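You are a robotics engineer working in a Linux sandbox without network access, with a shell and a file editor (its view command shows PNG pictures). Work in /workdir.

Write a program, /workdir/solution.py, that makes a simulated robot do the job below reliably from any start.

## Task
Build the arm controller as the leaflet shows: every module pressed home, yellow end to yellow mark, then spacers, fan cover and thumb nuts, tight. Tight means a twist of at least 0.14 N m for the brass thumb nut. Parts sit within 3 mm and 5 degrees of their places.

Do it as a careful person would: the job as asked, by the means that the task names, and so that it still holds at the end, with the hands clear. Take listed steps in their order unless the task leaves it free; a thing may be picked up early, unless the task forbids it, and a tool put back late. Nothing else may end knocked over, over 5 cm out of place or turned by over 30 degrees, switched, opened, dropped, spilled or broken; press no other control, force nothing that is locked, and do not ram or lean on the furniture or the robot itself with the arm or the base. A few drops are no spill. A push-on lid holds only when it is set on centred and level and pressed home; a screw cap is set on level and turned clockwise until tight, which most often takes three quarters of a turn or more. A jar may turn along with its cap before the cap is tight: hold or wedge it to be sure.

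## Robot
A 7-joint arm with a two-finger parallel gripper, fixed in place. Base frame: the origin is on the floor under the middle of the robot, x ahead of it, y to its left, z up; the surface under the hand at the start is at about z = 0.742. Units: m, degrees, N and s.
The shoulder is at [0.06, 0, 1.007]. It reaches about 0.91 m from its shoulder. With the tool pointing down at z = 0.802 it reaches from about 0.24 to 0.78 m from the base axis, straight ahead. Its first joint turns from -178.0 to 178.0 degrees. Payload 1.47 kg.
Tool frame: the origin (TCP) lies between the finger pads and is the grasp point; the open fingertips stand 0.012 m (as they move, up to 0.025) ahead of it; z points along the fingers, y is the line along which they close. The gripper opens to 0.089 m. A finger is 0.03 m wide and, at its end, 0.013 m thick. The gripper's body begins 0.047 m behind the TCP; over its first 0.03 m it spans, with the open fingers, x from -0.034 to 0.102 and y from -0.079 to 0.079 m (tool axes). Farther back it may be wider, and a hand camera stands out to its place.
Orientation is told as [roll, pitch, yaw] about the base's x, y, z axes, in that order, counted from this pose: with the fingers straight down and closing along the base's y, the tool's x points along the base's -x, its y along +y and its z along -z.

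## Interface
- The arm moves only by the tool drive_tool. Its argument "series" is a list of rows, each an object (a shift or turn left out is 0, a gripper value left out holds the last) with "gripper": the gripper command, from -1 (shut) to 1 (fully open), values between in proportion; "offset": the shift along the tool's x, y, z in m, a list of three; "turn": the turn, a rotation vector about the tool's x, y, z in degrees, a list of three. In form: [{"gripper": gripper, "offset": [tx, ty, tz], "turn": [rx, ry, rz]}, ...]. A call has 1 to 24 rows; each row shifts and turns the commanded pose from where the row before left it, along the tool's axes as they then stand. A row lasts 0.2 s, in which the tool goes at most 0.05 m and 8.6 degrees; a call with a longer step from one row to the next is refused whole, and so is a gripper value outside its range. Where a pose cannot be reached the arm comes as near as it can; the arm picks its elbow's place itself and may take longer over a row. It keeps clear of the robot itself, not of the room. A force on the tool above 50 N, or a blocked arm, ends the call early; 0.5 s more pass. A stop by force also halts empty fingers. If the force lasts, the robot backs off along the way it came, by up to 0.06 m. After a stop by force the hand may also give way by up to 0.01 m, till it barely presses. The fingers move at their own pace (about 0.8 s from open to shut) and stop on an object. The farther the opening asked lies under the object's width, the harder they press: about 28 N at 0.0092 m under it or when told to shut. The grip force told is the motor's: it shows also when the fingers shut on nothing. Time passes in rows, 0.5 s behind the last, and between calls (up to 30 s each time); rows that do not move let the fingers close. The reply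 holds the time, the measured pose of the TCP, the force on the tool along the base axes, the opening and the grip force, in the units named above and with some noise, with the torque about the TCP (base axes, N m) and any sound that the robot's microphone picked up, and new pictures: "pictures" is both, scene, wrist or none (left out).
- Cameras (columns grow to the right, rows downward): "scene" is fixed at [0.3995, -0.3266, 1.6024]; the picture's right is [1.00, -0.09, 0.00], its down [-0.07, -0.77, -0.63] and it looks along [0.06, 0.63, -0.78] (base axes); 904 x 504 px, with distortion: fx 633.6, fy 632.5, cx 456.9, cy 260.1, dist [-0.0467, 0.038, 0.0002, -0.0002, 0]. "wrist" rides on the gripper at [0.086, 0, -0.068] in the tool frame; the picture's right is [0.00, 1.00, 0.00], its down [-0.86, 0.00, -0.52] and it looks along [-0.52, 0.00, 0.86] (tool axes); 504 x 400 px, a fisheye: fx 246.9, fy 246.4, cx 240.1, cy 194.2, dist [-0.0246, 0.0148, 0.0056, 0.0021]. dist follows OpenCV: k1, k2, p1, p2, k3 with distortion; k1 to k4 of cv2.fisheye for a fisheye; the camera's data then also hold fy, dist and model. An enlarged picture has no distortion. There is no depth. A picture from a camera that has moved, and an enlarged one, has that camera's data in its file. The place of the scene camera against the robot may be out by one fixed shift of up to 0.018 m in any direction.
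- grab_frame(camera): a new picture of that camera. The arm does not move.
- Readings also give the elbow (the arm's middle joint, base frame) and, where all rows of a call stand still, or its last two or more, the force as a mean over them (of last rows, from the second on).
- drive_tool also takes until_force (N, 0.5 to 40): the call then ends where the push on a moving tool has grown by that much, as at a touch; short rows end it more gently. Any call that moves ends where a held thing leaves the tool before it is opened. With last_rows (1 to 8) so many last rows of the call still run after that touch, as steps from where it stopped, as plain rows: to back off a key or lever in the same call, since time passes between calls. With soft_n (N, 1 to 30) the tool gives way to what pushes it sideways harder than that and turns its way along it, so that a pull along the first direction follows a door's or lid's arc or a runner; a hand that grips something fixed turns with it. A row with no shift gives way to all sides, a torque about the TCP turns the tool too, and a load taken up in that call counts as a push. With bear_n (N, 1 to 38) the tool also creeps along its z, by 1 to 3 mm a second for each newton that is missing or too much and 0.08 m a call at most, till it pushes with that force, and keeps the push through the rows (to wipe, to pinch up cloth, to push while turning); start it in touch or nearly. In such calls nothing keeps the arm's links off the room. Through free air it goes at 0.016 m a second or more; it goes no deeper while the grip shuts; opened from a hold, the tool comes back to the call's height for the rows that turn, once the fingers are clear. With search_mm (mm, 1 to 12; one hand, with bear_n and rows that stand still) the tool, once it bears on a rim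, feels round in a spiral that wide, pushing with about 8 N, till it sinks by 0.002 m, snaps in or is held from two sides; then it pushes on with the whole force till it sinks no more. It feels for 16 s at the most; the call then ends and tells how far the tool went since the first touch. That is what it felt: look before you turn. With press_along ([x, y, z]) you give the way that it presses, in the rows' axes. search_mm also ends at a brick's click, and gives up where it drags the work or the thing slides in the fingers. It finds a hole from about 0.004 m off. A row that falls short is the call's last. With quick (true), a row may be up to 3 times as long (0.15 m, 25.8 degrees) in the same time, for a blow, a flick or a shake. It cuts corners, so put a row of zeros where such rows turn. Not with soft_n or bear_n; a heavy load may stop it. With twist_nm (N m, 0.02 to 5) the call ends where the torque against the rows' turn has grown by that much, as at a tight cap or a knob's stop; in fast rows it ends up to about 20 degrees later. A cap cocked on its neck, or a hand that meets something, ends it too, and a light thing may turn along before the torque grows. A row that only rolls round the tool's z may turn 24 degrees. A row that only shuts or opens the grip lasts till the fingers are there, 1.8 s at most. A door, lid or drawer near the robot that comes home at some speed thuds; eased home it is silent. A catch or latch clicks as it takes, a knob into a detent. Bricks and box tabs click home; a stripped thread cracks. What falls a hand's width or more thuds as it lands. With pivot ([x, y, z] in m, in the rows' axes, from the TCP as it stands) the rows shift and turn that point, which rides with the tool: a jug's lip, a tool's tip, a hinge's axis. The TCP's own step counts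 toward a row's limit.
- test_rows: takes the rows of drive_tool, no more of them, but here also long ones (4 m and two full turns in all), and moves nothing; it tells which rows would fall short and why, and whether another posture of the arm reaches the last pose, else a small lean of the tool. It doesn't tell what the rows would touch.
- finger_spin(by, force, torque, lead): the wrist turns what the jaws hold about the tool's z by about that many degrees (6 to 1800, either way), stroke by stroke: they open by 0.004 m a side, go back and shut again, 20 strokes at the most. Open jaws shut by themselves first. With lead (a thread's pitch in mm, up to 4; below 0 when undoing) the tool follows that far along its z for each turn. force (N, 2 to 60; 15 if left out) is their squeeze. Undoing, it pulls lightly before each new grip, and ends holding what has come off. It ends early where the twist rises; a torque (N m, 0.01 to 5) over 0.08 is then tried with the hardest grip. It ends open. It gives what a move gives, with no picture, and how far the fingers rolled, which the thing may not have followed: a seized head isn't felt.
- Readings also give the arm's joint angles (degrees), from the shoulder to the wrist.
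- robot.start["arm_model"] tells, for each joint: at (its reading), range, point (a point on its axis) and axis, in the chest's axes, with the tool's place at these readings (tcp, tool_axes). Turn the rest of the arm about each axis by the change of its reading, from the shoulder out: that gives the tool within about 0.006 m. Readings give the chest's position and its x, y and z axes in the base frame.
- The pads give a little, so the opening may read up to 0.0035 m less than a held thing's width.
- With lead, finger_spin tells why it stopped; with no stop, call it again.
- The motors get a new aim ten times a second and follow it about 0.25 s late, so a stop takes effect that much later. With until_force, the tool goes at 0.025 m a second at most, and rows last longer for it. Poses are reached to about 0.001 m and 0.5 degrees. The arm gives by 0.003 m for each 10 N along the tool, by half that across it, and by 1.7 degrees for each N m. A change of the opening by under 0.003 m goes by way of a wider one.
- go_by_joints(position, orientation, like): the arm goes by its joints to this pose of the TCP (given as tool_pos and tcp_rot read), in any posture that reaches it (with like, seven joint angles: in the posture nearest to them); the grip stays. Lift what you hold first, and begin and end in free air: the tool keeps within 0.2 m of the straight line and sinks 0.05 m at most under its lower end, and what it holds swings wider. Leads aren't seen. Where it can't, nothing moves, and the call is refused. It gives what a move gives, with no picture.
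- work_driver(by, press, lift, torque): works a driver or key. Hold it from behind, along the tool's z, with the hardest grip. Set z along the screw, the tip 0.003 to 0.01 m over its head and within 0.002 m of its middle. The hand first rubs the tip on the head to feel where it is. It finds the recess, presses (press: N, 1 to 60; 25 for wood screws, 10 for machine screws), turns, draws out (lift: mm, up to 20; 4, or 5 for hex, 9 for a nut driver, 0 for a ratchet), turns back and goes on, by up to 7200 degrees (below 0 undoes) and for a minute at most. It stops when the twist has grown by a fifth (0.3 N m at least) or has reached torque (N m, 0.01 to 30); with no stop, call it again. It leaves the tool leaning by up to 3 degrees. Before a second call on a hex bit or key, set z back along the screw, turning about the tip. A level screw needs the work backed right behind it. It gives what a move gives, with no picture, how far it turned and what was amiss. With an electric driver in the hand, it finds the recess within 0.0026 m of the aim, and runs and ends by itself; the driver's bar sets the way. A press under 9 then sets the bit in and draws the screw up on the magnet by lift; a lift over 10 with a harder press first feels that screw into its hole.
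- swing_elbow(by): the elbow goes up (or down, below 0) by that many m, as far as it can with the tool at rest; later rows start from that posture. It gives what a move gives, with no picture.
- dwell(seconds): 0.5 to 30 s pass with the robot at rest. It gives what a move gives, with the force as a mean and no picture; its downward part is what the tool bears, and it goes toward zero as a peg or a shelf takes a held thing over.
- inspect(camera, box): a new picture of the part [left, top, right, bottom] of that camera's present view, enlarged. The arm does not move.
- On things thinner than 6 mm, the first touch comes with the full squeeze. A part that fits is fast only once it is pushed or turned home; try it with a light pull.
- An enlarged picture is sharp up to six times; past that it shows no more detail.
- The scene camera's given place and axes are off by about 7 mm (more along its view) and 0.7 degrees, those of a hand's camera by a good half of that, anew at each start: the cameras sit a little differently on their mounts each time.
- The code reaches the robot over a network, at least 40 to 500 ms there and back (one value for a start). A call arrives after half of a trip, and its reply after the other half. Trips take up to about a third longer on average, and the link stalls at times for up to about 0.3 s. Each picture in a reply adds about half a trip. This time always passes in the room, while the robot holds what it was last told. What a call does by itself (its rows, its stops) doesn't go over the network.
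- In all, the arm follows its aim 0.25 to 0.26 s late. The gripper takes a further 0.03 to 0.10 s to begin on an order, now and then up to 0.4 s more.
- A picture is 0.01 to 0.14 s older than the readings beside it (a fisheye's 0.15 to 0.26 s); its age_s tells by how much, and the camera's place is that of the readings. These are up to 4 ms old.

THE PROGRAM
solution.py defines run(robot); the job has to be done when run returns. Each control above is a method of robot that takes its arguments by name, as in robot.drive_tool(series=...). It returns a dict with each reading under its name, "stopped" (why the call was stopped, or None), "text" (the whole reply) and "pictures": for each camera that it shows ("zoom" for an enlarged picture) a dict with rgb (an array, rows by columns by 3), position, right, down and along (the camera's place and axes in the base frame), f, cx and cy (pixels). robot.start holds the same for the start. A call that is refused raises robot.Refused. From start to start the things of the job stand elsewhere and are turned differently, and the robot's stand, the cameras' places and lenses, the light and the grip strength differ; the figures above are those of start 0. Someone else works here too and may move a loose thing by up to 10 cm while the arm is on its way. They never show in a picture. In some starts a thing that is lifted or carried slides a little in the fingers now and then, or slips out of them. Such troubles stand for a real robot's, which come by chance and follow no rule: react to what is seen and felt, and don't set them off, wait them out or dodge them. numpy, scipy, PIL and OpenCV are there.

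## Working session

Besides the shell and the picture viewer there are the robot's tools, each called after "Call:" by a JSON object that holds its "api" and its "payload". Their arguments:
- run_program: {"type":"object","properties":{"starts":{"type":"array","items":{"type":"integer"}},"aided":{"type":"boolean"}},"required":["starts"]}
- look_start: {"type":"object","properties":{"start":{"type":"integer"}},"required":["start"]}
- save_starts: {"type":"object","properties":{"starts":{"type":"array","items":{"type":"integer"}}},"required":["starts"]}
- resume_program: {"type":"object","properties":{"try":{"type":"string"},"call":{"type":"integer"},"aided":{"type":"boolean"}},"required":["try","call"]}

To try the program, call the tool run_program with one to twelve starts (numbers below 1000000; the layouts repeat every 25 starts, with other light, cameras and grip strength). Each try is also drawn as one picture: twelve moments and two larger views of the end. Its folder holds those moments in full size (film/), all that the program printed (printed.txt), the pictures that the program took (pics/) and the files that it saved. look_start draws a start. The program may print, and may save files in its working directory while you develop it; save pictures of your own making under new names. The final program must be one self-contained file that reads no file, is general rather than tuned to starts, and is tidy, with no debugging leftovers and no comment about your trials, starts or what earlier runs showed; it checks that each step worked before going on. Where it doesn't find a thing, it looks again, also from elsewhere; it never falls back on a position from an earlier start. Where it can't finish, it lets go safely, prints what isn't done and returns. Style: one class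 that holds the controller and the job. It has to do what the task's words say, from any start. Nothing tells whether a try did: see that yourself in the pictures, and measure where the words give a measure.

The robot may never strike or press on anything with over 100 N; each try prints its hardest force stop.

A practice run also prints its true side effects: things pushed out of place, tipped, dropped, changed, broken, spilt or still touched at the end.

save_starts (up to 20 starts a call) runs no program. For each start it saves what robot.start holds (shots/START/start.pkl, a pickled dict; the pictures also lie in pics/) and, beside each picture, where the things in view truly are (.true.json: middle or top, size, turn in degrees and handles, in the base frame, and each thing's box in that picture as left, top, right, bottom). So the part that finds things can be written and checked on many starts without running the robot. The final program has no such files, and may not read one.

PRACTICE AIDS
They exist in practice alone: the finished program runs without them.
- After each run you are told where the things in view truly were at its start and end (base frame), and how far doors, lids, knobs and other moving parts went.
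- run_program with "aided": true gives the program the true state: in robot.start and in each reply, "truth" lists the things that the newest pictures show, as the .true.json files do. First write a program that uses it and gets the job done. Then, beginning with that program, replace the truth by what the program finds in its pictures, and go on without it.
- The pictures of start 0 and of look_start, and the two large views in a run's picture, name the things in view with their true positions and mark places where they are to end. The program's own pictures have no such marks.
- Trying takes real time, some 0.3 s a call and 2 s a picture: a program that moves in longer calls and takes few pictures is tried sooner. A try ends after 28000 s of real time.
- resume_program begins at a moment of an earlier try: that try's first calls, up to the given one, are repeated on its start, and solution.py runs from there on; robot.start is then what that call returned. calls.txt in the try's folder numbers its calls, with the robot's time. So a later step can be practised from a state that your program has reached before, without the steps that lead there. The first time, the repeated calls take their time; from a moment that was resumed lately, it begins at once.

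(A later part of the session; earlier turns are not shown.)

```bash
cd /workdir/dev/src; cat e_find.py
```

```text
    # ------------------------------------------------------------ finding parts by their colours

    @staticmethod
    def ground(view, pixels, height):
        """Where the lines of sight through these pixels of an undistorted view reach that height."""
        plane = (np.asarray(pixels) - view.centre) / view.focal
        rays = plane @ view.camera[:3, :2].T + view.camera[:3, 2]
        return view.camera[:3, 3] + rays * (height - view.camera[2, 3]) / np.minimum(rays[..., 2:], -1e-3)

    @staticmethod
    def hues(rgb):
        """Hue, saturation and the logarithm of the brightness of each pixel."""
        hue, saturation, value = cv2.split(cv2.cvtColor(rgb.astype(np.float32) / 255, cv2.COLOR_RGB2HSV))
        return hue, saturation, np.log(value + 0.02)

    def expected(self, view, names):
        """For each pixel, the number of the colour that the board and what is fitted should show there, or -1."""
        things = [Record(kind=BOARD, pose=self.board)] + self.fitted
        solids = [(solid.colour or 'metal', apply(thing.pose, solid.corners)) for thing in things for solid in thing.kind.solids]
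        labels = np.full(view.rgb.shape[:2], -1, np.int8)
        for colour, corners in sorted(solids, key=lambda solid: solid[1][1, 0, 2]):
            if colour in names:
                pixels = self.project(view, corners.reshape(-1, 3)).clip(-2000, 2000).round().astype(np.int32)
                cv2.fillConvexPoly(labels, cv2.convexHull(pixels), names.index(colour))
        return labels

    def weigh(self, view):
        """A small copy of the view that tells how much better each colour explains a pixel than the ground does."""
        centre = self.ground(view, np.array(view.rgb.shape[1::-1]) / 2, self.table)
        factor = min(1.0, 1.3 * norm(centre - view.camera[:3, 3]) / view.focal[0])
        sheet = Record(**{**vars(view), 'focal': view.focal * factor, 'centre': (view.centre + 0.5) * factor - 0.5})
        sheet.rgb = cv2.resize(view.rgb, None, fx=factor, fy=factor, interpolation=cv2.INTER_AREA)
        hue, saturation, light = self.hues(sheet.rgb)
        chroma = saturation * np.exp(1j * np.radians(hue))

        def likeness(hue, hue_spread, saturation, saturation_spread, level, level_spread):
            turned = chroma * np.exp(-1j * np.radians(hue))
            across = 0.022 + saturation * np.radians(hue_spread)
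            distance = (((turned.real - saturation) / saturation_spread) ** 2 + (turned.imag / across) ** 2
                        + ((light - level) / level_spread) ** 2)
            return 1 / np.square(np.square(1 + distance / 5)) / (across * saturation_spread * level_spread)

        mat = ((abs(hue - MAT_HUE) < 7) & (saturation > 0.35)).astype(np.float32) + 1e-4
        share, *sums = cv2.split(cv2.blur(cv2.merge([mat, mat * hue, mat * saturation, mat * light]), (71, 71)))
        mat = [total / share for total in sums]
        colours = {name: likeness(*colour[:4], mat[2] + np.log(colour[4]), colour[5]) for name, colour in COLOURS.items()}
        plain = 1 + 0.1 * colours.pop('wood')
        for name, share in GLOSS.items():
            colours[name] += share * likeness(COLOURS[name][0], 15, 0.07, 0.09, mat[2] + 0.25, 0.2)
        local = cv2.resize(cv2.medianBlur(sheet.rgb[::2, ::2].copy(), 57), hue.shape[::-1])
        for tint, depth, level in (mat, self.hues(local)):
            plain += 0.35 * likeness(tint, 1, depth, 0.04, level, 0.13) + 0.15 * likeness(tint, 3, depth, 0.07, level - 0.5, 0.45)
        expected = self.expected(sheet, list(colours))
        for label, name in enumerate(colours):
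            shown = expected >= 0 if name == 'side' else expected == label
            plain += cv2.dilate(shown.astype(np.float32), np.ones((7, 7))) * colours[name]
        del colours['laminate']
        rows, columns = np.mgrid[1:hue.shape[0]:3, 1:hue.shape[1]:3]
        points = self.ground(sheet, np.dstack([columns, rows]), self.table).reshape(-1, 3)
        covered = hidden(points, view.camera[:3, 3], self.backdrop() + view.fingers).reshape(rows.shape)
        sheet.open = cv2.resize(ndimage.binary_dilation(covered).astype(np.uint8), hue.shape[::-1]) == 0
        evidence = np.log((1 + np.array(list(colours.values()))) / plain) * sheet.open
        sheet.strange = evidence.max(0).clip(0, 4)
        layers = np.pad([*evidence, -0.5 * sheet.strange], [(0, 0), (SLACK, SLACK), (SLACK, SLACK)]).astype(np.float32)
        sheet.names = [*colours, 'ground']
        sheet.evidence = np.lib.stride_tricks.sliding_window_view(layers, (2 * SLACK + 1,) * 2, axis=(1, 2))
        return sheet

    def paint(self, sheet, shape, pose, stride=1):
        """The colours and pixels of the shape and of the ground round it."""
        eye = apply(inv(pose), sheet.camera[:3, 3])[2]
        solids = sorted((solid for solid in shape.solids if solid.colour != 'clear'),
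                        key=lambda solid: -abs(solid.high + solid.low - 2 * eye))
        pixels = self.project(sheet, apply(pose, np.concatenate([solid.corners for solid in solids], 1)))
        corner = np.floor(pixels.min((0, 1))).astype(int) - 7
        pixels = ((pixels - corner) * 16).astype(np.int32)
        labels, first = np.full(pixels.max((0, 1))[::-1] // 16 + 8, -1, np.int8), 0
        for label, thickness in ((sheet.names.index('ground'), 12), (-1, 5)):
            cv2.polylines(labels, [cv2.convexHull(pixels.reshape(-1, 2))], True, label, thickness, cv2.LINE_8, 4)
        for solid in solids:
            own = pixels[:, first:first + solid.corners.shape[1]]
            first += own.shape[1]
            for name, points in (('side', own), (solid.colour, own[1] if pose[2, 2] > 0.9 else own)):
                if solid.colour != 'pins':
                    cv2.fillConvexPoly(labels, cv2.convexHull(points.reshape(-1, 2)), sheet.names.index(name), cv2.LINE_8, 4)
        pixels = np.argwhere(labels.T[::stride, ::stride] >= 0) * stride
        return labels.T[tuple(pixels.T)], pixels + corner

    def score(self, sheet, shape, pose, slack):
        """How well the shape's colours fit at the best shift by up to so many pixels, and that shift."""
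        stride = 1 if slack < 8 else 2
        labels, pixels = self.paint(sheet, shape, pose, stride)
        columns, rows = pixels.clip(0, np.array(sheet.open.shape[::-1]) - 1).T
        shifts = slice(SLACK - slack, SLACK + slack + 1, stride)
        _, best, _, place = cv2.minMaxLoc(sheet.evidence[..., shifts, shifts][labels, rows, columns].sum(0))
        return best * stride ** 2, np.array(place) * stride - slack

    def match(self, sheet, shape, pose, yaws, slack):
        """The best fit of the shape's colours among these turns of the pose and shifts by so many pixels."""
        poses = [shift(*pose[:3, 3]) @ turn(Z, yaw) @ shift(*-pose[:3, 3]) @ pose for yaw in yaws]
        (score, step), pose = max(((self.score(sheet, shape, pose, slack), pose) for pose in poses), key=lambda x: x[0][0])
        centre = apply(pose, shape.middle)
        way = self.ground(sheet, self.project(sheet, centre) + step, centre[2]) - centre
        return Record(kind=shape, score=score, pose=shift(*way) @ pose)

    def verify(self, view, sheet, shape, pose):
        """A sighting of the upright shape near the pose, with a merit from 0 to 1 for its edges and colours."""
        pose, _, quality = self.fit([view], shape, pose, (2, 2, 0.002, 0.01, 0.01, 6), (2, 1.2, 0.7, 0.5))
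        labels, pixels = self.paint(sheet, shape, pose)
        labels, pixels = (column[labels != sheet.names.index('ground')] for column in (labels, pixels))
        inside = ((pixels >= 0) & (pixels < sheet.open.shape[::-1])).all(1)
        columns, rows = pixels[inside].T
        shown, score = sheet.open[rows, columns].sum(), max(0, self.score(sheet, shape, pose, 1)[0])
        yellow = sheet.names.index('yellow')
        mark = (sheet.evidence[yellow, rows, columns, SLACK, SLACK] > 1) & (labels[inside] == yellow)
        merit = quality * min(1, score / shown) if inside.mean() > 0.95 and shown > 0.7 * len(pixels) else 0
        return Record(kind=shape, pose=pose, pixels=pixels, score=score * quality ** 2, merit=merit, views=[view],
                      marked='yellow' not in shape.colours or mark.sum() > 14)

    def identify(self, view, sheet, pixel, shapes):
        """Sightings of upright parts that may explain what stands out at the pixel, the best first."""
        def period(shape):
            return 360 // shape.turns if shape.turns else 1

        def refined(guess, side):
            yaws = range(side - 8, side + 9, 4) if guess.kind.turns else [0]
            return self.verify(view, sheet, guess.kind, self.match(sheet, guess.kind, guess.pose, yaws, 5).pose)

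        guesses = []
        for shape in shapes:
            spot = self.ground(sheet, pixel, self.table + 0.75 * shape.size[2])
            guesses.append(self.match(sheet, shape, shift(*spot[:2], self.table), range(0, period(shape), 18),
                                      min(SLACK, int(12 + shape.size[1] / 2))))
        guesses.sort(key=attrgetter('score'), reverse=True)
        found = [refined(guess, 0) for guess in guesses[:5] if guess.score >= guesses[0].score - 0.5 * abs(guesses[0].score)]
        best = max(found, key=attrgetter('score'))
        found += [refined(best, side) for side in range(90, period(best.kind), 90) if best.merit > 0.35]
        return sorted(found, key=attrgetter('score'), reverse=True)

    def sightings(self, view, shapes):
        """What stands out in the view, each as the upright part that it is most like.

        The suspects of a sighting are all the shapes that its colours allow.
        """
        sheet, found = self.weigh(view), []
        xx, xy, yy = (ndimage.gaussian_filter(sheet.strange, 11, order) for order in ((0, 2), (1, 1), (2, 0)))
        roundness = 11 ** 2 * (-(xx + yy) / 2 - np.hypot((xx - yy) / 2, xy)) * sheet.open

        def suspects(pixel, colours, share):
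            patches = sheet.evidence[:, pixel[1], pixel[0], SLACK - 18:SLACK + 18, SLACK - 18:SLACK + 18]
            bounds = [patches[[sheet.names.index(name) for name in shape.colours | colours]].max(0).clip(0).sum()
                      for shape in shapes]
            return [shape for shape, bound in zip(shapes, bounds) if bound >= share * max(bounds)]

        for _ in range(20):
            _, peak, _, pixel = cv2.minMaxLoc(roundness)
            if peak < 0.2:
                break
            cv2.circle(roundness, pixel, 16, 0, -1)
            best, *others = self.identify(view, sheet, pixel, suspects(pixel, {'side'}, 0.7))
            lead = 1 - max([other.score for other in others], default=0) / (best.score + 1)
            best.trust = best.merit + lead / 2 * (best.merit > 0.3)
            best.spot = self.ground(sheet, pixel, self.board[2, 3] + 9 + COVER_TOP * (COVER not in self.needed))
            if (abs(apply(inv(self.board), best.spot)[:2]) < (103, 72)).all():
                best.trust = min(best.trust, DOUBTFUL)
            else:
                best.spot = middle(best) if best.trust > SURE else self.ground(sheet, pixel, self.table + 9)
            best.peak, best.suspects = peak, suspects(pixel, set(), 0.8)
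            best.suspects += [best.kind] * (best.kind not in best.suspects)
            if all(norm(middle(best) - middle(other)) > 14 for other in found):
                found.append(best)
                if best.merit > 0.3:
                    cv2.fillConvexPoly(roundness, cv2.convexHull(best.pixels), 0)
        return found

    def support(self, view, shape, pose):
        """The length of the shape's edges that the picture shows, and the length that it lacks."""
        scale = view.focal[0] / norm(view.camera[:3, 3] - pose[:3, 3])
        _, pixels, _, weights = self.find_edges(view, view.camera, shape, pose, max(1.5, 0.4 * scale))
        cells = np.unique(np.round(pixels / scale / 1.3), axis=0, return_inverse=True)[1].ravel()
        met = np.zeros(len(cells))
        np.maximum.at(met, cells, weights)
        return met.sum(), len(set(cells)) - met.sum()

    def triangulate(self, sheets, shape, pose, slack):
        """The pose, shifted to where the shape's colours fit in all the views."""
        centre, weights, pull = apply(pose, shape.middle), 0.01 * np.eye(3), np.zeros(3)
        for sheet in sheets:
            point = self.ground(sheet, self.project(sheet, centre) + self.score(sheet, shape, pose, slack)[1], centre[2])
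            sight = (point - sheet.camera[:3, 3]) / norm(point - sheet.camera[:3, 3])
            across = np.eye(3) - np.outer(sight, sight)
            weights, pull = weights + across, pull + across @ (point - centre)
        return shift(*np.linalg.solve(weights, pull)) @ pose

    def lie_of(self, views, shapes, point):
        """The part that lies at the point, whichever of these shapes fits the views best; it may rest or lean in any way."""
        sheets = [self.weigh(view) for view in views]
        by_score = attrgetter('score')

        def guess(shape, pose):
            return Record(kind=shape, pose=pose, score=sum(self.score(sheet, shape, pose, 3)[0] for sheet in sheets))

        def turned(part, rotation):
            return part.pose @ shift(*part.kind.middle) @ rotation @ shift(*-part.kind.middle)

        def fitted(shape, pose, spread=(2, 2, 2, 8, 8, 8), reaches=(3, 2.5, 2, 1.5, 1, 0.6, 0.5)):
            part = guess(shape, self.fit(views, shape, pose, spread, reaches)[0])
            met, lacking = np.sum([self.support(view, shape, part.pose) for view in views], 0)
            area = sum((self.paint(sheet, shape, part.pose)[0] != sheet.names.index('ground')).sum() for sheet in sheets)
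            part.views, part.quality = views, met / (met + lacking + 1)
            part.trust = (part.quality + min(0.3, 0.1 * part.score / area)) * (part.score > 0.3 * area)
            part.score = np.sqrt(max(0, part.score)) * (met - lacking)
            return part

        guesses = []
        for shape in shapes:
            for rest in rests(shape):
                ring = [guess(shape, self.match(sheets[0], shape, shift(*point - 9 * Z) @ turn(Z, yaw) @ rest, [0], 18).pose)
                        for yaw in range(0, 360, 10 if shape.turns or abs(rest[2, 2]) < 0.9 else 360)]
                peaks = ndimage.maximum_filter1d([part.score for part in ring], 7, mode='wrap')
                guesses += [part for part, peak in zip(ring, peaks) if part.score == peak]
        guesses.sort(key=by_score, reverse=True)
        found = [fitted(part.kind, part.pose, (2, 2, 0.3, 1.5, 1.5, 6), (2.5, 1.5, 1, 0.6, 0.5))
                 for part in guesses[:16 + 8 * len(shapes)]]
        if max(found, key=by_score).quality > 0.9:
            return max(found, key=by_score)
        leaning = []
        for shape in shapes:
            resting = [guess(shape, self.triangulate(sheets, shape, part.pose, 28))
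                       for part in [part for part in guesses if part.kind is shape][:6]]
            rough = max(resting, key=by_score)
            rotations = Rotation.from_quat(np.random.default_rng(0).normal(size=(1200 // (shape.turns or 8), 4)))
            leaning += resting + [guess(shape, self.triangulate(sheets, shape, turned(rough, turn(axis, 1)), 8))
                                  for axis in rotations.as_rotvec(degrees=True)]
        found += [fitted(part.kind, part.pose) for part in sorted(leaning, key=by_score, reverse=True)[:40]]
        for angle in (180, 90, 15, 7):
            found += [fitted(part.kind, turned(part, turn(axis, angle)))
                      for part in sorted(found, key=by_score, reverse=True)[:3] for axis in (X, Y, Z, -X, -Y, -Z)]
        return max(found, key=by_score)
```

```bash
cd /workdir/dev/src; cat f_bench.py g_grasp.py
```

```text
    # ------------------------------------------------------------ the board, the bench and the loose parts

    def flatten(self, view, frame, reach):
        """The view laid flat on the frame's plane in 2 mm cells: their places, hues and saturations."""
        steps = np.arange(-reach, reach, 2.0)
        places = np.dstack(np.meshgrid(steps, steps, 0))
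        points = apply(frame, places)
        pixels = self.project(view, points).astype(np.float32)
        sight = points - view.camera[:3, 3]
        pixels[sight @ view.camera[:3, 2] < 0.45 * norm(sight, axis=2)] = -9
        hue, saturation, light = self.hues(cv2.remap(view.rgb, pixels, None, cv2.INTER_LINEAR))
        return places[..., :2].astype(np.float32), hue, saturation * (light > -2.3)

    def spot_board(self, view, depth):
        """The rough pose of the board from its green of at least that saturation, or None."""
        places, hue, saturation = self.flatten(view, shift(z=self.table + BOARD_HEIGHT), 900)
        green = largest((hue > 105) & (hue < 180) & (saturation > depth))
        if not green.any():
            return None
        centre, sides, yaw = cv2.minAreaRect(places[green])
        if abs(max(sides) - 195) > 45 or abs(min(sides) - 135) > 40:
            return None
        pose = shift(*centre, self.table + BOARD_HEIGHT) @ turn(Z, yaw + 90 * (sides[0] < sides[1]))
        return pose if pose[:2, 1] @ centre > 0 else pose @ turn(Z, 180)

    def glimpses(self):
        """Rough poses of the board, first from the scene camera, then from the hand high over the bench."""
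        scene = self.view(self.call('grab_frame', camera='scene')['pictures']['scene'])
        yield self.spot_board(scene, 0.43)
        for yaw in heading(self.tool[:3, 3]) * np.linspace(1, -1, 5):
            self.travel(turn(Z, yaw) @ shift(420, 0, self.table + 350) @ hand(0, 25))
            yield self.spot_board(self.look(), 0.2)

    def find_board(self):
        """Finds the board and the bench round it, and calibrates the hand's camera on the board."""
        for rough in self.glimpses():
            if rough is None:
                continue
            centre = rough[:3, 3]
            self.travel(self.facing(centre, 380, heading(centre - self.shoulder), 25, 25))
            overview, far = self.look(), self.look(centre, 330, settle=False)
            rough = self.spot_board(far, 0.1)
            if rough is None:
                continue
            self.board, _, quality = max((self.fit([far], MARKINGS, rough @ turn(Z, side), (20, 20, 5, 1, 1, 5),
                                                   (12, 8, 5, 3, 2, 1)) for side in (0, 180)), key=lambda fit: fit[2])
            self.board = shift(*self.board[:2, 3], self.table + BOARD_HEIGHT) @ turn(Z, heading(self.board[:, 0]))
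            if quality > 0.5:
                self.find_bench(overview)
                if self.calibrate(far):
                    overview.camera = overview.tool @ self.mount
                    self.find_bench(overview)
                    return
        raise RuntimeError('the board was not found')

    def calibrate(self, far):
        """Fits the board's pose and the camera's mount to views from several sides."""
        views, along = [far], heading(self.board[:, 0])
        for u, v, yaw, tilt, distance in ((45, -20, 0, 0, 170), (0, 15, 90, 40, 170), (0, 0, 90, 0, 260), (-45, 20, 180, 0, 170)):
            point = apply(self.board, (u, v, 0))
            views.append(self.go_and_look(point, distance, 0.8 * distance, [along + yaw, along + yaw + 20, along + yaw - 20],
                                          (tilt, tilt + 15), 28 if distance < 200 else 15))
        views = [view for view in views if view is not None]
        for shape, reaches in ((MARKINGS, (12, 8, 5, 3, 2, 1, 0.6)), (BOARD, (0.8, 0.6, 0.4, 0.4))):
            board, correction, quality = self.fit(views, shape, self.board, (10, 10, 10, 0.01, 0.01, 3, 4, 4, 6, 0.7, 0.7, 0.7), reaches)
            self.board = board
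            for view in views:
                view.camera = view.camera @ correction
        if quality < 0.65 or len(views) < 4:
            return False
        self.mount, self.table = inv(far.tool) @ far.camera, self.board[2, 3] - BOARD_HEIGHT
        return True

    def find_bench(self, view):
        """Measures the mat and the leaflet that leans behind the board; plans the places to survey from."""
        bench = self.board @ shift(z=-BOARD_HEIGHT)
        places, hue, saturation = self.flatten(view, bench, 500)
        u, v = np.moveaxis(places, 2, 0)
        blue = (abs(hue - MAT_HUE) < 9) & (saturation > 0.2)
        mat = largest(blue & (saturation > 0.75 * np.median(saturation[blue & (norm(places, axis=2) < 200)])))
        (left, right), front = np.percentile(u[mat & (v < 100)], (0.2, 99.8)), np.percentile(v[mat], 0.2)
        foot = np.median(np.where(mat & (v < 260), v, 0).max(0)[abs(u[0]) < 100]) + 4
        beside = u[mat & (abs(v - foot - 20) < 2)]
        centre = (beside[beside < 0].max(initial=left) + beside[beside > 0].min(initial=right)) / 2
        stand = bench @ shift(centre, foot, 1)
        sheet, _, quality = self.fit([view], LEAFLET, stand @ turn(X, 60), (15, 15, 0.01, 1, 0.01, 3), (20, 12, 8, 5, 3, 2), stand)
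        centre, foot, _ = apply(inv(bench), sheet[:3, 3])
        spare = 2 if quality > 0.5 else 15
        self.mat = np.array([[left, front], [right, foot + 188]])
        self.furniture = [region(sheet, (-210 - spare, -spare, -300), (210 + spare, 300, spare)),
                          region(bench, (-1500, foot + 188, -50), (1500, 900, 1500)),
                          region(bench, (-1500, 70, -50), (left - 22, foot + 8, 12)),
                          region(bench, (-1500, 70, -50), (left - 42, foot - 15, 55)),
                          region(bench @ shift(0, foot + 5) @ turn(X, 60), (-1500, 0, -300), (left - 52, 300, 0))]
        columns = np.linspace(left + 70, right - 70, 4)
        corners = [(left + centre - 250) / 2, foot + 95], [(right + centre + 250) / 2, foot + 95]
        rows = [(column, row) for k, column in enumerate(columns) for row in (foot - 85, front + 90)[::(-1) ** k]]
        self.tiles = [apply(bench, (*tile, 0)) for tile in (corners[0], *rows, corners[1])]

    def backdrop(self):
        """Bodies on which no part is sought: the furniture, and all that is well beyond the mat."""
        (left, front), (right, _) = self.mat
        beyond = [((-1500, -1500), (left - 50, 1500)), ((right + 25, -1500), (1500, 1500)), ((-1500, -1500), (1500, front - 22))]
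        return self.furniture + [region(self.board, (*low, -20), (*high, -10)) for low, high in beyond]

    def scan(self, view):
        """Brings the list of loose parts up to date with what the view shows."""
        found = self.sightings(view, [shape for shape in KINDS if shape in self.needed])
        for part in self.parts[:]:
            twins = [seen for seen in found if min(norm(middle(seen) - middle(part)), norm(seen.spot - part.spot)) < 16]
            corners = apply(part.pose, np.array(list(product(*np.transpose(part.kind.boxes[-1])))))
            pixels = self.project(view, corners) / view.rgb.shape[1::-1]
            shown = ((pixels > 0.04) & (pixels < 0.96)).all() and not hidden(
                corners, view.camera[:3, 3], self.furniture[:1] + view.fingers).any()
            if twins and twins[0].trust < part.trust - 0.3 * shown:
                found = [seen for seen in found if seen is not twins[0]]
            elif twins or shown:
                self.forget(part)
        self.parts += found
        for cover, part in product(self.parts, repeat=2):
            if cover.kind is COVER and cover.trust > SURE and part is not cover and part.trust < 0.95:
                if (abs(apply(inv(cover.pose), part.spot)[:2]) < (100, 70)).all():
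                    part.trust = min(part.trust, DOUBTFUL)

    def forget(self, part):
        self.parts = [other for other in self.parts if other is not part]

    def look_over(self, point, distance=330, span=280, side=0):
        """Scans the bench round the point from above."""
        outward = heading(point - self.shoulder)
        view = self.go_and_look(point, distance, span, outward + side + np.array([0, 45, -45, 90, -90, 135, -135]))
        if view is not None:
            self.scan(view)

    def study(self, sighting, shape):
        """Looks at a sighting from two more sides to tell whether it is a part of that shape, and how it lies."""
        outward, framing = heading(sighting.spot - self.shoulder), (280, 300) if shape is COVER else (170, 110)
        views = [self.go_and_look(sighting.spot, *framing, outward + side * np.array([55, 35, 75, 0, 110, 140]), (45, 35, 25, 10))
                 for side in (1, -1)]
        shapes = [other for other in sighting.suspects if (other is COVER) == (shape is COVER)]
        part = self.lie_of(sighting.views + [view for view in views if view is not None], shapes, sighting.spot)
        if part.pose[2, 2] > 0.998:
            part.pose = shift(*middle(part)) @ turn(Z, heading(part.pose[:, 0])) @ shift(*-part.kind.middle)
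        part.spot, part.suspects, part.peak, part.marked = middle(part), shapes, sighting.peak, True
        if part.trust > SURE:
            self.upset.append(part.kind)
            self.forget(sighting)
            self.parts.append(part)
        return part

    def examine(self, point, shape):
        """Looks closely at what lies at the point; gives it if it is surely a part of that shape."""
        def sighting(point, side):
            self.parts = [part for part in self.parts if norm(part.spot - point) > 1]
            self.look_over(point, *((300, 280) if shape is COVER else (200, 150)), side)
            near = [part for part in self.parts if part.views and norm(part.spot - point) < 25]
            return min(near, key=lambda part: norm(part.spot - point), default=None)

        def sure(part):
            return part.trust > SURE and part.marked

        part = sighting(point, 0)
        if part and not sure(part) and shape not in self.upset:
            part = sighting(part.spot, 60)
        if part and shape in part.suspects and (shape in self.upset or not sure(part)):
            part = self.study(part, shape)
        return part if part and sure(part) and part.kind is shape else None

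    def locate(self, shape):
        """Finds a loose part of this shape, searching outward from where one was last seen.

        A part that has just been dropped is sought first where nothing lay before.
        """
        def known(part):
            return part.kind is shape and part.trust > SURE

        def remoteness(part):
            return norm(part.spot - point) if known(part) else 1000 + (norm(part.spot - point) + 100) / part.peak

        point, dropped, self.dropped = self.last_seen, self.dropped, False
        visited = [part.spot for part in self.parts if dropped or part.trust > SURE and not known(part)]
        places = [point] + sorted(self.tiles, key=lambda tile: norm(tile - point))
        for side, place in product((0, 50, -50), places):
            for _ in range(6):
                leads = [part for part in self.parts
                         if shape in part.suspects and all(norm(part.spot - spot) > 12 for spot in visited)]
                if not leads:
                    break
                lead = min(leads, key=remoteness)
                visited.append(lead.spot)
                part = self.examine(lead.spot, shape)
                if part is not None:
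                    self.last_seen = part.spot
                    return part
                if known(lead):
                    self.look_over(lead.spot)
            self.look_over(place, side=side)
            visited = [] if place is places[-1] else visited
        raise LookupError(f'no {shape.name} was found')

    # ------------------------------------------------------------ picking up and putting down

    def room(self, tool, gap, obstacles, back):
        """What a pose and the straight way back from it have to spare, from obstacles and from the end of the arm's reach."""
        way = [shift(*(share * back)) @ tool for share in (0, 0.3, 1)]
        return min(4 * self.clearance(tool, gap, obstacles[-1:]) - 4, *(self.spare_reach(pose) / 2 for pose in way),
                   *(self.clearance(pose, gap, obstacles[:-1]) for pose in way))

    def reachable(self, tool, back):
        start, end = self.posture(shift(*back) @ tool), self.posture(tool)
        return start is not None and end is not None and abs(end - start).max() < 45

    def fitting_grips(self, shape):
        """The poses of a part in the hand in which it can be set on the board."""
        along, height, across = shape.hold
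        return [inv(shift(along, 0, height + fingertip(shape.width)) @ hand(across + yaw))
                for yaw in range(0, 360, 15 if not shape.turns else 90 if shape is COVER else 180)]

    def seats(self, shape, seat, grip, obstacles):
        """The hand's poses that put the held part on its seat, each with its clearance and posture."""
        for yaw in range(0, 360, 360 // shape.turns if shape.turns else 20):
            pose = seat @ turn(Z, yaw)
            room = self.room(pose @ inv(grip), shape.width + 6, obstacles, Z * 50)
            joints = self.posture(pose @ inv(grip))
            if room > 1 and self.reachable(pose @ inv(grip), Z * 50) and (shape is not NUT or joints[6] < -100):
                yield Record(pose=pose, room=room, joints=joints)

    def plan_fitting(self, part, seat):
        """The best grasp from which the part can go straight to its seat, or None."""
        shape, back, obstacles, plans = part.kind, 50 * part.pose[:3, 2], self.obstacles(part), []
        for grip, play in product(self.fitting_grips(shape) if back[2] > 44 else [], (10, 6)):
            tool = part.pose @ inv(grip)
            room = self.room(tool, shape.width + play, obstacles, back)
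            if room > 2 and self.reachable(tool, back):
                wrist = self.posture(tool)[6]
                ends = [end.joints[6] for end in self.seats(shape, seat, grip, obstacles)] if shape.turns else [wrist]
                plans += [Record(tool=inv(grip), grip=grip, width=shape.width, opening=shape.width + play, back=back,
                                 rest=np.eye(4), tolerance=2,
                                 cost=abs(wrist - self.joints[6]) + abs(end - wrist) - 40 * min(room, 10) - 30 * play)
                          for end in ends]
        return min(plans, key=attrgetter('cost'), default=None)

    def try_grasp(self, part, side, stance, obstacles):
        """The grasp from that side with the hand in this stance, and what it costs.

        The stance tells how the hand tilts, how far it then turns the part about the line of the jaws, how it is
        askew and rolled, how high and how far along the fingertips stand, and how steeply they come down.
        """
        tilt, turned, skew, roll, raised, offset, steep = stance
        shape, pose, centre = part.kind, part.pose, shift(*middle(part))
        tips = hand(side.yaw) @ shift(offset) @ turn(Y, tilt)
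        tips[2, 3] = apply(pose, shape.corners)[:, 2].min() - centre[2, 3] + raised + 16 * abs(np.sin(np.radians(tilt)))
        askew = centre @ turn(Z, skew) @ turn(hand(side.yaw)[:3, 0], roll)
        overlap, widths = 15, []
        for frame in (centre, askew):
            along, across, ahead = apply(inv(frame @ tips) @ pose, shape.edges[0]).T
            depth = np.minimum(15 - abs(along), -ahead)
            overlap = min(overlap, *((depth - 2.5 * (face.max() - face)).max() for face in (across, -across)))
            widths.append(2 * abs(across).max())
        width, opening = widths[0], widths[1] + 7
        square = tips @ shift(z=-fingertip(width))
        tool = askew @ square
        back = -50 * (tool @ turn(Y, -steep * tilt))[:3, 2]
        room = min(self.room(tool, opening, obstacles, back), 2 * (overlap - 3))
        grip, rest = inv(centre @ square) @ pose, grounded(shape, turn(tips[:3, 1], turned) @ pose)
        drop = max(0, 1.5 - self.clearance(shift(z=self.table) @ rest @ inv(grip), width, obstacles[-1:]))
        short, end, over = side.ends[(round(turned) + np.array([-9, 0, 9])) % 360]
        fall = drop + side.heights[round(turned) % 360] - side.heights[end]
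        upright = (turn(tips[:3, 1], end) @ pose)[2, 2]
        lean = np.degrees(np.arccos(np.clip(abs(upright) if shape is SPACER else upright, -1, 1)))
        cost = (abs(stance) @ [0.4, 0, 0.6, 1.5, 1, 0.3, 1] + width / 2 + side.slope + 12 * fall + lean + 100 * (lean > 15)
                + 30 * (short != over) - 6 * min(room, 8) - 60 * min(room, 2))
        return Record(tool=inv(pose) @ tool, grip=grip, width=width, opening=opening, back=back, rest=rest, tolerance=max(width - 5, 9),
                      room=room, cost=cost, stance=stance, side=side, fall=fall, lean=lean)

    def plan_moving(self, part):
        """The best grasp by which the part can be put down elsewhere, and more upright if it has fallen; or None."""
        shape, pose, obstacles, starts, plans = part.kind, part.pose, self.obstacles(part), {}, []
        if shape.turns:
            lines = [pose[:3, 0], pose[:3, 1]]
        elif abs(pose[2, 2]) > 0.9:
            lines = [turn(Z, yaw)[:3, 0] for yaw in range(0, 180, 30)]
        else:
            lines = [np.cross(Z, pose[:3, 2])]
        for line, yaw in product(lines + [pose[:3, 2]] * (shape is not SPACER), (90, -90)):
            if abs(line[2]) < 0.5:
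                side = Record(yaw=heading(line) + yaw, slope=100 * abs(line[2]))
                side.heights, side.ends = toppling(shape, pose, hand(side.yaw)[:3, 1])
                turns = {np.clip(wrap(end), -105, 105) for end in side.ends if abs(wrap(end)) < 145}
                for turned, tilt in product(turns, (-38, -25, -12, 0, 20, 40, 55, 67)):
                    if -40 < tilt + turned < 70:
                        start = min((self.try_grasp(part, side, np.array([tilt, turned, 0, 0, 2.5, offset, 0.0]), obstacles)
                                     for offset in (-10, 0, 10)), key=attrgetter('cost'))
                        starts.setdefault(round(start.lean / 15), []).append(start)
        limits = np.array([[-40, -110, -45, -25, 2, -25, 0], [72, 110, 45, 25, 25, 25, 1]])
        steps = np.r_[np.eye(7), -np.eye(7)] * [12, 6, 12, 10, 3, 6, 0.5]
        for outcome in sorted(starts):
            for plan in sorted(starts[outcome], key=attrgetter('cost'))[:24]:
                for size, step in product((1, 1, 0.5, 0.5, 0.5, 0.25, 0.25), steps):
                    other = self.try_grasp(part, plan.side, (plan.stance + size * step).clip(*limits), obstacles)
                    plan = min(plan, other, key=attrgetter('cost'))
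                if plan.room >= 1.5 and plan.fall < 7 and self.reachable(pose @ plan.tool, plan.back):
                    plans.append(plan)
                if len(plans) >= 4 and max(plan.room for plan in plans) > 5:
                    return min(plans, key=attrgetter('cost'))
        return min(plans, key=attrgetter('cost'), default=None)

    def pick(self, part, plan):
        """Checks from just above that the part is still there, takes it and lifts it."""
        shape = part.kind
        self.travel(shift(*plan.back) @ part.pose @ plan.tool)
        self.grip(plan.opening)
        view = self.look(middle(part), 260 if shape is COVER else 110)
        lean = 0.01 if part.pose[2, 2] > 0.9999 else 3
        pose = self.fit(part.views + [view], shape, part.pose, (1, 1, 1, lean, lean, 3), (1.5, 1, 0.6, 0.4))[0]
        (met, lacking), (before, lacked) = (self.support(seen, shape, pose) for seen in (view, part.views[0]))
        if met / (met + lacking + 1) < 0.65 * before / (before + lacked + 1):
            raise RuntimeError(f'the {shape.name} is not where it was')
        tool = pose @ plan.tool
        self.move(shift(*(plan.back / 2)) @ tool)
        if not self.follow([tool], until_force=5, pause=2):
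            self.settle(tool, (1, 1, 1), 1.3)
        elif self.tool[2, 3] > tool[2, 3] + 2:
            self.upset.append(shape)
            self.move(shift(*plan.back) @ self.aim)
            raise RuntimeError(f'the fingers met something on their way to the {shape.name}')
        self.grip(0)
        self.forget(part)
        miss = difference(self.tool, tool)
        self.held = Record(kind=shape, grip=shift(miss[0], 0, miss[2]) @ plan.grip, rest=plan.rest, width=self.gap,
                           origin=pose, tolerance=plan.tolerance)
        if abs(self.gap - plan.width) > plan.tolerance:
            self.let_go(plan.back)
            self.lose(shape)
            raise RuntimeError(f'the fingers did not close on the {shape.name} as they should')
        self.move(shift(z=8) @ self.aim, shift(*(plan.back * [1, 1, 0] + Z * CARRY_HEIGHT)) @ self.aim, step=20)
        self.check_grip()

    def check_grip(self):
        if abs(self.gap - self.held.width) > self.held.tolerance or self.gap < 4:
            raise RuntimeError(f'the {self.held.kind.name} has slipped')

    def lose(self, shape):
        """Notes that a part lies somewhere under the hand, in whatever way."""
        self.upset.append(shape)
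        self.held, self.dropped, self.last_seen = None, True, np.r_[self.tool[:2, 3], self.table]

    def let_go(self, back):
        """Opens the fingers a little and draws them back."""
        self.grip(max(self.gap, self.held.width) + 7)
        self.held = None
        self.move(shift(*(back / 5)) @ self.aim, shift(*back) @ self.aim, step=15)

    def free_spots(self):
        """Places on the mat with room round them, in easy reach and well away from its edge, the nearest first."""
        (left, front), (right, back) = self.mat
        cells = np.array(list(product(np.arange(left + 50, right - 50, 12), np.arange(front + 35, back, 12), [-BOARD_HEIGHT])))
        spots, obstacles = apply(self.board, cells), self.obstacles()[:-1]
        room = (obstacles[..., :3] @ (spots + Z * 2).T + obstacles[..., 3:]).max(1).min(0)
        cost = (norm(spots - self.tool[:3, 3], axis=1) / 20 - np.minimum(room, 60) + np.maximum(front + 100 - cells[:, 1], 0) / 3
                + np.maximum(abs(norm(spots[:, :2], axis=1) - 490) - 130, 0))
        return spots[np.argsort(cost)]

    def put_down(self):
        """Sets the held part on a free spot of the mat."""
        held, obstacles = self.held, self.obstacles()
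        if held.kind is COVER:
            poses = [held.origin]
        else:
            outward = heading(held.rest[:3, 2] + 0.2 * np.cross(Z, (held.rest @ inv(held.grip))[:3, 1]))
            poses = (shift(*spot) @ turn(Z, heading(spot) - outward + side) @ held.rest
                     for spot in self.free_spots()[:240:3] for side in (0, 45, -45, 90, -90, 135, -135, 180))
        for pose in poses:
            tool = pose @ inv(held.grip)
            back = 50 * (Z - tool[:3, 2]) / norm(Z - tool[:3, 2])
            if held.kind is COVER or (self.clearance(tool, held.width + 7, obstacles[:-1]) > 8 and self.reachable(tool, Z * CARRY_HEIGHT)
                                      and self.room(shift(z=10) @ tool, held.width + 7, obstacles, back) > 5):
                break
        else:
            raise RuntimeError(f'there is no room to put the {held.kind.name} down')
        self.travel(shift(z=CARRY_HEIGHT) @ tool)
        self.move(shift(z=25) @ tool, step=20)
        self.check_grip()
        self.follow([shift(z=-8) @ tool], until_force=2.5)
        self.last_seen = apply(pose, held.kind.middle)
        self.upset.append(held.kind)
        self.parts.append(Record(kind=held.kind, pose=pose, trust=1.0, spot=self.last_seen, suspects=[held.kind], views=[]))
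        if self.tool[2, 3] > tool[2, 3] + 13:
            raise RuntimeError(f'something lies where the {held.kind.name} was to go')
        self.let_go(back)
```

```bash
cd /workdir/dev; cat src/h_job.py; cat dev.py; cat inj.py; cat ed.py
```

```text
    # ------------------------------------------------------------ the job

    def fetch(self, shape, seat):
        """Picks up a part of this shape so that it can be set on the seat, moving or righting it first if need be."""
        for _ in range(6):
            part = self.locate(shape)
            plan = self.plan_fitting(part, seat)
            if plan is not None:
                self.pick(part, plan)
                return
            plan = self.plan_moving(part)
            if plan is None:
                raise RuntimeError(f'there is no way to grasp the {shape.name}')
            self.pick(part, plan)
            self.put_down()
        raise RuntimeError(f'the {shape.name} could not be brought into a pose to fit it from')

    def height_over(self, seat):
        return (self.tool @ self.held.grip)[2, 3] - seat[2, 3]

    def measure_grip(self):
        """Looks whether the part has slid down in the fingers, and allows for it."""
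        held, pose = self.held, self.tool @ self.held.grip
        view = self.look(apply(pose, held.kind.middle), 240 if held.kind is COVER else 70)
        self.check_grip()
        frame = shift(*(apply(pose, held.kind.middle) - self.tool[:3, 3])) @ self.tool
        fits = [self.fit([view], held.kind, shift(z=-slide) @ pose, (0.5, 0.3, 1 if slide else 0.3, 0.3, 2, 0.5),
                         (1.2, 0.8, 0.5, 0.4), shift(z=-slide) @ frame) for slide in (0, 2.5, 5, 7.5)]
        seen, _, quality = max(fits, key=lambda fit: fit[2])
        if quality > fits[0][2] + 0.06:
            held.grip = shift(z=pose[2, 3] - seen[2, 3]) @ held.grip

    def hover(self, seat, height):
        """Brings the held part over its seat, that far above it, and centres it there."""
        self.travel(shift(z=max(height + 20, self.table + CARRY_HEIGHT - seat[2, 3])) @ seat @ inv(self.held.grip))
        self.measure_grip()
        goal = shift(z=height) @ seat @ inv(self.held.grip)
        if self.follow([goal], until_force=2.5):
            self.follow([shift(z=3) @ self.aim], until_force=4)
        self.check_grip()
        self.settle(goal, (1, 1, 0), 0.3)

    def sink(self, seat, force):
        """Lowers the held part until it bears that force, feeling for the way in if it stops short."""
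        self.follow([shift(z=-self.height_over(seat) - 3 - force / 2) @ self.aim], until_force=force)
        if self.height_over(seat) > 1.5 and not self.clicked:
            self.feel(force)
        self.check_grip()
        if abs(self.height_over(seat)) > 5:
            raise RuntimeError(f'the {self.held.kind.name} does not go home')

    def feel(self, force):
        self.call('drive_tool', series=[{}] * 3, bear_n=max(10, force), search_mm=3)
        self.aim = self.tool

    def holds(self):
        """Whether the held part withstands a light pull."""
        start = self.tool
        self.aim = start
        stop = self.follow([shift(z=4) @ start], until_force=2.5)
        self.follow([start], until_force=4)
        self.check_grip()
        return bool(stop)

    def press_home(self, seat):
        self.sink(seat, 20)
        if not self.clicked:
            self.feel(25)
        if not self.clicked and not (abs(self.height_over(seat)) < 1.5 and self.holds()):
            raise RuntimeError(f'the {self.held.kind.name} does not hold')

    def screw_on(self, seat):
        """Starts the nut on its stud, checks that the thread has caught, and runs it down until it is tight."""
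        self.follow([shift(z=-self.height_over(seat)) @ self.aim], until_force=2)
        self.call('drive_tool', series=[{'turn': [0, 0, 15]}] * 17, bear_n=3)
        if not self.holds():
            raise RuntimeError('the nut did not catch its thread')
        rolled, stop = 0, None
        while not stop and rolled < 12 * 360:
            reply = self.call('finger_spin', by=1440, force=20, torque=NUT_TWIST, lead=1)
            self.aim, rolled, stop = self.tool, rolled + max(90, abs(reply['fingers rolled'])), reply['stopped']
        if rolled < 3 * 360 or 'torque asked' not in (stop or ''):
            self.unscrew()
            raise RuntimeError('the nut did not run down its stud')

    def unscrew(self):
        for _ in range(4):
            self.call('finger_spin', by=-1440, force=20, torque=2 * NUT_TWIST, lead=-1)
            self.aim = self.tool
            if self.gap < NUT.width + 2:
                return
        self.let_go(Z * 50)
        raise LookupError('a nut neither comes tight nor comes off')

    def fit_part(self, shape, seat):
        """Fetches one part, sets it on its seat and lets go."""
        self.fetch(shape, seat)
        ends = list(self.seats(shape, seat, self.held.grip, self.obstacles()))
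        if not ends:
            raise RuntimeError(f'the seat of the {shape.name} is out of reach')
        seat = min(ends, key=lambda end: abs(end.joints[6] - self.joints[6]) - 40 * min(end.room, 14)).pose
        on_studs = shape in (SPACER, COVER, NUT)
        self.hover(seat, self.board[2, 3] + (STUD_TOP if on_studs else SOCKET_TOP) + 3 - seat[2, 3])
        self.clicked = False
        if shape is NUT:
            self.screw_on(seat)
        elif on_studs:
            self.sink(seat, 6)
        else:
            self.press_home(seat)
        self.fitted.append(Record(kind=shape, pose=seat))
        self.needed.pop(0)
        self.let_go(Z * 50)

    def free_hand(self):
        """Raises the hand clear of the work, and puts down what it still holds."""
        if self.held is not None and self.gap < 4:
            self.lose(self.held.kind)
        rise = self.table + CARRY_HEIGHT + (75 if self.held else 35) - self.tool[2, 3]
        if rise > 0:
            self.follow([shift(z=rise) @ self.aim], step=20, until_force=20)
        if self.held is not None:
            self.held.tolerance = FULL_GAP
            self.check_grip()
            self.put_down()

    def assemble(self):
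        self.find_board()
        for tile in self.tiles:
            self.look_over(tile, span=260)
        for step, (shape, place) in enumerate(PLACES):
            self.last_seen = self.board[:3, 3]
            for attempt in range(10):
                try:
                    if attempt:
                        self.free_hand()
                    if len(self.fitted) == step:
                        self.fit_part(shape, self.board @ shift(*place))
                    break
                except RuntimeError as trouble:
                    print(f'Trying again: {trouble}.')
            else:
                raise LookupError(f'the {shape.name} could not be fitted')

    def withdraw(self):
        """Leaves the hand empty and well above the work."""
        for _ in range(3):
            with suppress(RuntimeError):
                self.free_hand()
        with suppress(RuntimeError):
            if self.held is not None:
                self.follow([shift(z=self.table - self.tool[2, 3]) @ self.aim], until_force=2.5)
                self.let_go(Z * 50)
            self.follow([shift(z=max(0, self.table + 200 - self.tool[2, 3])) @ self.aim])

    def work(self):
        try:
            self.assemble()
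        except (LookupError, RuntimeError) as trouble:
            print(f'Giving up: {trouble}.')
        self.withdraw()
        if self.needed:
            print('Not fitted:', ', '.join(shape.name for shape in self.needed))
        else:
            print('The controller is built.')


def run(robot):
    Assembler(robot).work()
"""Development runner: the real program with a trace."""
import os; os.environ['OMP_NUM_THREADS']=os.environ['OPENBLAS_NUM_THREADS']='1'
import sys; sys.path.insert(0,'/workdir/dev')
import pickle, traceback, time
import main
from main import *
from trace import Trace
cv2.setNumThreads(1)
def f(x,n=1): return np.round(np.asarray(x,float),n).tolist()
class Dev(Assembler):
    def __init__(s,robot):
        s.tr=Trace(robot); s.views=[]; s.depth=0; super().__init__(s.tr)
    def uv(s,p): return f(apply(inv(s.board),p),0)
    def say(s,p): return f'{p.kind.name[:9]}@{s.uv(middle(p))[:2]} y{heading((inv(s.board)@p.pose)[:,0]):.0f}'+(f' up{p.pose[2,2]:.2f}' if p.pose[2,2]<.999 else '')+(f' m{p.merit:.2f}' if hasattr(p,'merit') else '')+(f' t{p.trust:.2f}' if hasattr(p,'trust') else '')
    def look(s,*a,**k):
        v=super().look(*a,**k); v.call=len(s.tr.log)
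        s.views.append(dict({k:x for k,x in vars(v).items() if k!='rgb'},caller=[x.name for x in traceback.extract_stack()[-2::-1][:6]],held=None if s.held is None else (s.held.kind.name,s.held.grip),done=len(s.fitted),board=s.board,truth=s.tr.log[-1].get('truth')))
        return v
    def fit(s,views,shape,pose,*a,**k):
        r=super().fit(views,shape,pose,*a,**k); c=sys._getframe(1).f_code.co_name
        if c not in('verify','fitted'): s.tr.note('fit',c,shape.name,'q%.2f'%r[2],f(difference(pose,r[0]),2))
        return r
    def verify(s,view,sheet,shape,pose,*a,**k):
        r=super().verify(view,sheet,shape,pose,*a,**k); c=sys._getframe(1).f_code.co_name
        if c!='refined': s.tr.note('verify',c,s.say(r),f(difference(pose,r.pose),2))
        return r
    def sightings(s,*a,**k):
        r=super().sightings(*a,**k); s.tr.note('seen',[s.say(p) for p in r if p.trust>.55]); return r
    def plan_moving(s,p):
        r=super().plan_moving(p); s.tr.note('moving',s.say(p),r and (f(r.stance,0),'room',round(r.room),'w',round(r.width),'fall',round(r.fall,1),'lean',round(r.lean))); return r
    def fit_part(s,shape,seat):
        s.tr.note('=====',len(s.fitted),shape.name); s.snap()
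        try: return super().fit_part(shape,seat)
        except RuntimeError as e: s.tr.note('!!!!!',e); raise
    def sink(s,seat,force):
        s.tr.note('miss',f((s.tool@s.held.grip)[:3,3]-seat[:3,3],2))
        try: return super().sink(seat,force)
        finally: s.tr.note('sunk',f((s.tool@s.held.grip)[:3,3]-seat[:3,3],2),s.clicked)
    def screw_on(s,seat):
        s.tr.note('miss',f((s.tool@s.held.grip)[:3,3]-seat[:3,3],2))
        try: return super().screw_on(seat)
        finally: s.held and s.tr.note('screwed',f((s.tool@s.held.grip)[:3,3]-seat[:3,3],2))
    def study(s,p,shape):
        r=super().study(p,shape); s.tr.note('studied',s.say(r),'q%.2f'%r.quality,'z%.1f'%(apply(r.pose,r.kind.corners)[:,2].min()-s.table),[k.name[:4] for k in r.suspects]); return r
    def support(s,*a):
        r=super().support(*a)
        if sys._getframe(2).f_code.co_name=='pick': s.tr.note('support %.2f'%(r[0]/(sum(r)+1)))
        return r
    def measure_grip(s):
        g=s.held.grip; super().measure_grip()
        if g is not s.held.grip: s.tr.note('SLID',f(s.held.grip[2,3]-g[2,3]))
    def snap(s):
        name=lambda k:k.name
        s.tr.save(False); pickle.dump(dict(views=s.views,mount=s.mount,board=s.board,furniture=s.furniture,mat=s.mat,tiles=s.tiles),open('views.pkl','wb'))
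        with open('states.pkl','ab') as o: pickle.dump((len(s.tr.log),dict(mount=s.mount,board=s.board,table=s.table,furniture=s.furniture,mat=s.mat,tiles=s.tiles,aim=s.aim,
            parts=[(p.kind.name,p.pose,p.trust) for p in s.parts],upset=[k.name for k in s.upset],fitted=[(p.kind.name,p.pose) for p in s.fitted])),o)
def run(robot,cls=Dev):
    a=cls(robot)
    try: a.work()
    except Exception as e: print('ENDED',len(a.fitted),repr(e)); a.tr.note(traceback.format_exc())
    finally: a.snap(); a.tr.save(); print('done',len(a.fitted),'t',a.tr.log[-1].get('t'),'cpu',round(time.process_time()))
"""Practice only: opens the fingers now and then while a part is carried, to try the recovery."""
from dev import *
import dev
class Inject(Dev):
    P=0.5; MODES=['board']*5+['any']*2+['hover']*2; KINDS=None; NUTJAM=0.0
    def __init__(s,robot):
        super().__init__(robot); s.rng=np.random.default_rng(int(abs(s.mount).sum()*1e4)%100000); s.mode=None; s.stats=[]
    def call(s,name,**kw):
        rows=kw.get('series')
        if name=='drive_tool' and s.held is not None and s.mode and 'gripper' not in rows[0]:
            who=[x.name for x in traceback.extract_stack()[-2::-1][:4]]; pose=s.aim
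            for k,row in enumerate(rows):
                pose=pose@motion(np.r_[1e3*np.array(row.get('offset',[0,0,0])),row.get('turn',[0,0,0])])
                uv=abs(apply(inv(s.board),pose[:3,3])[:2]); over=(uv<(105,70)).all(); last=who[1]=='hover'
                if last or s.mode=='board' and over and s.rng.random()<.3 or s.mode=='any' and s.rng.random()<.07:
                    cut=[dict(r) for r in rows[:k+1]]; cut[-1]['gripper']=min(1,(s.gap+14)/44.5-1); cut+=[dict(r) for r in rows[k+1:k+2]]
                    s.tr.note('INJECT',s.mode,s.uv(pose[:3,3])); s.mode=None
                    super().call(name,series=cut); r=dict(super().call(name,series=[{'gripper':-1.0}]))
                    if s.gap>4: s.grip(s.gap+7); s.aim=s.tool; s.follow([shift(z=40)@s.aim],step=15); s.grip(0)
                    r['stopped']='injected: the held thing left the tool'; return r
        return super().call(name,**kw)
    def assemble(s):
        s.find_board()
        for tile in s.tiles: s.look_over(tile,span=260)
        for step,(shape,place) in enumerate(PLACES):
            s.last_seen=s.board[:3,3]; n=len(s.fitted); t0=len(s.tr.log)
            s.mode=mode=s.rng.choice(s.MODES) if s.rng.random()<(1 if shape is COVER else s.P) else None
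            why=[]
            for attempt in range(5):
                try:
                    if attempt: s.free_hand()
                    if len(s.fitted)==n: s.fit_part(shape,s.board@shift(*place))
                    break
                except RuntimeError as e: why.append(str(e)[:40])
                except LookupError as e: why.append(repr(e)); s.tr.note(traceback.format_exc()); break
            ok=len(s.fitted)>n; s.tr.note('RESULT',step,shape.name,mode,ok,why)
            if not ok or len(why)>bool(mode): print(step,shape.name,mode,'ok' if ok else 'FAILED',why[bool(mode):],f'calls {t0}-{len(s.tr.log)}')
            s.stats.append((bool(mode),ok))
            if not ok:
                s.needed.pop(0); s.withdraw()
                if shape in(SPACER,COVER): break
        print('drops',sum(m for m,o in s.stats),'recovered',sum(m and o for m,o in s.stats))
    def locate(s,shape):
        s.looks=0; 
        try: return super().locate(shape)
        finally: s.looks=-999
    looks=-999
    def look_over(s,*a,**k):
        s.looks+=1
        if s.looks>24: raise LookupError('search cut short')
        return super().look_over(*a,**k)
def run(robot): dev.run(robot,Inject)
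def sub(p,a,b,n=1):
    s=open(p).read(); assert s.count(a)==n,(p,a,s.count(a)); open(p,'w').write(s.replace(a,b))
def between(p,a,b,new):
    s=open(p).read(); i=s.index(a); j=s.index(b,i) if b else len(s); open(p,'w').write(s[:i]+new+s[j:])
A,B,C,D,E,F,G,H=[f'/workdir/dev/src/{n}.py' for n in 'a_head b_things c_robot d_fit e_find f_bench g_grasp h_job'.split()]
```

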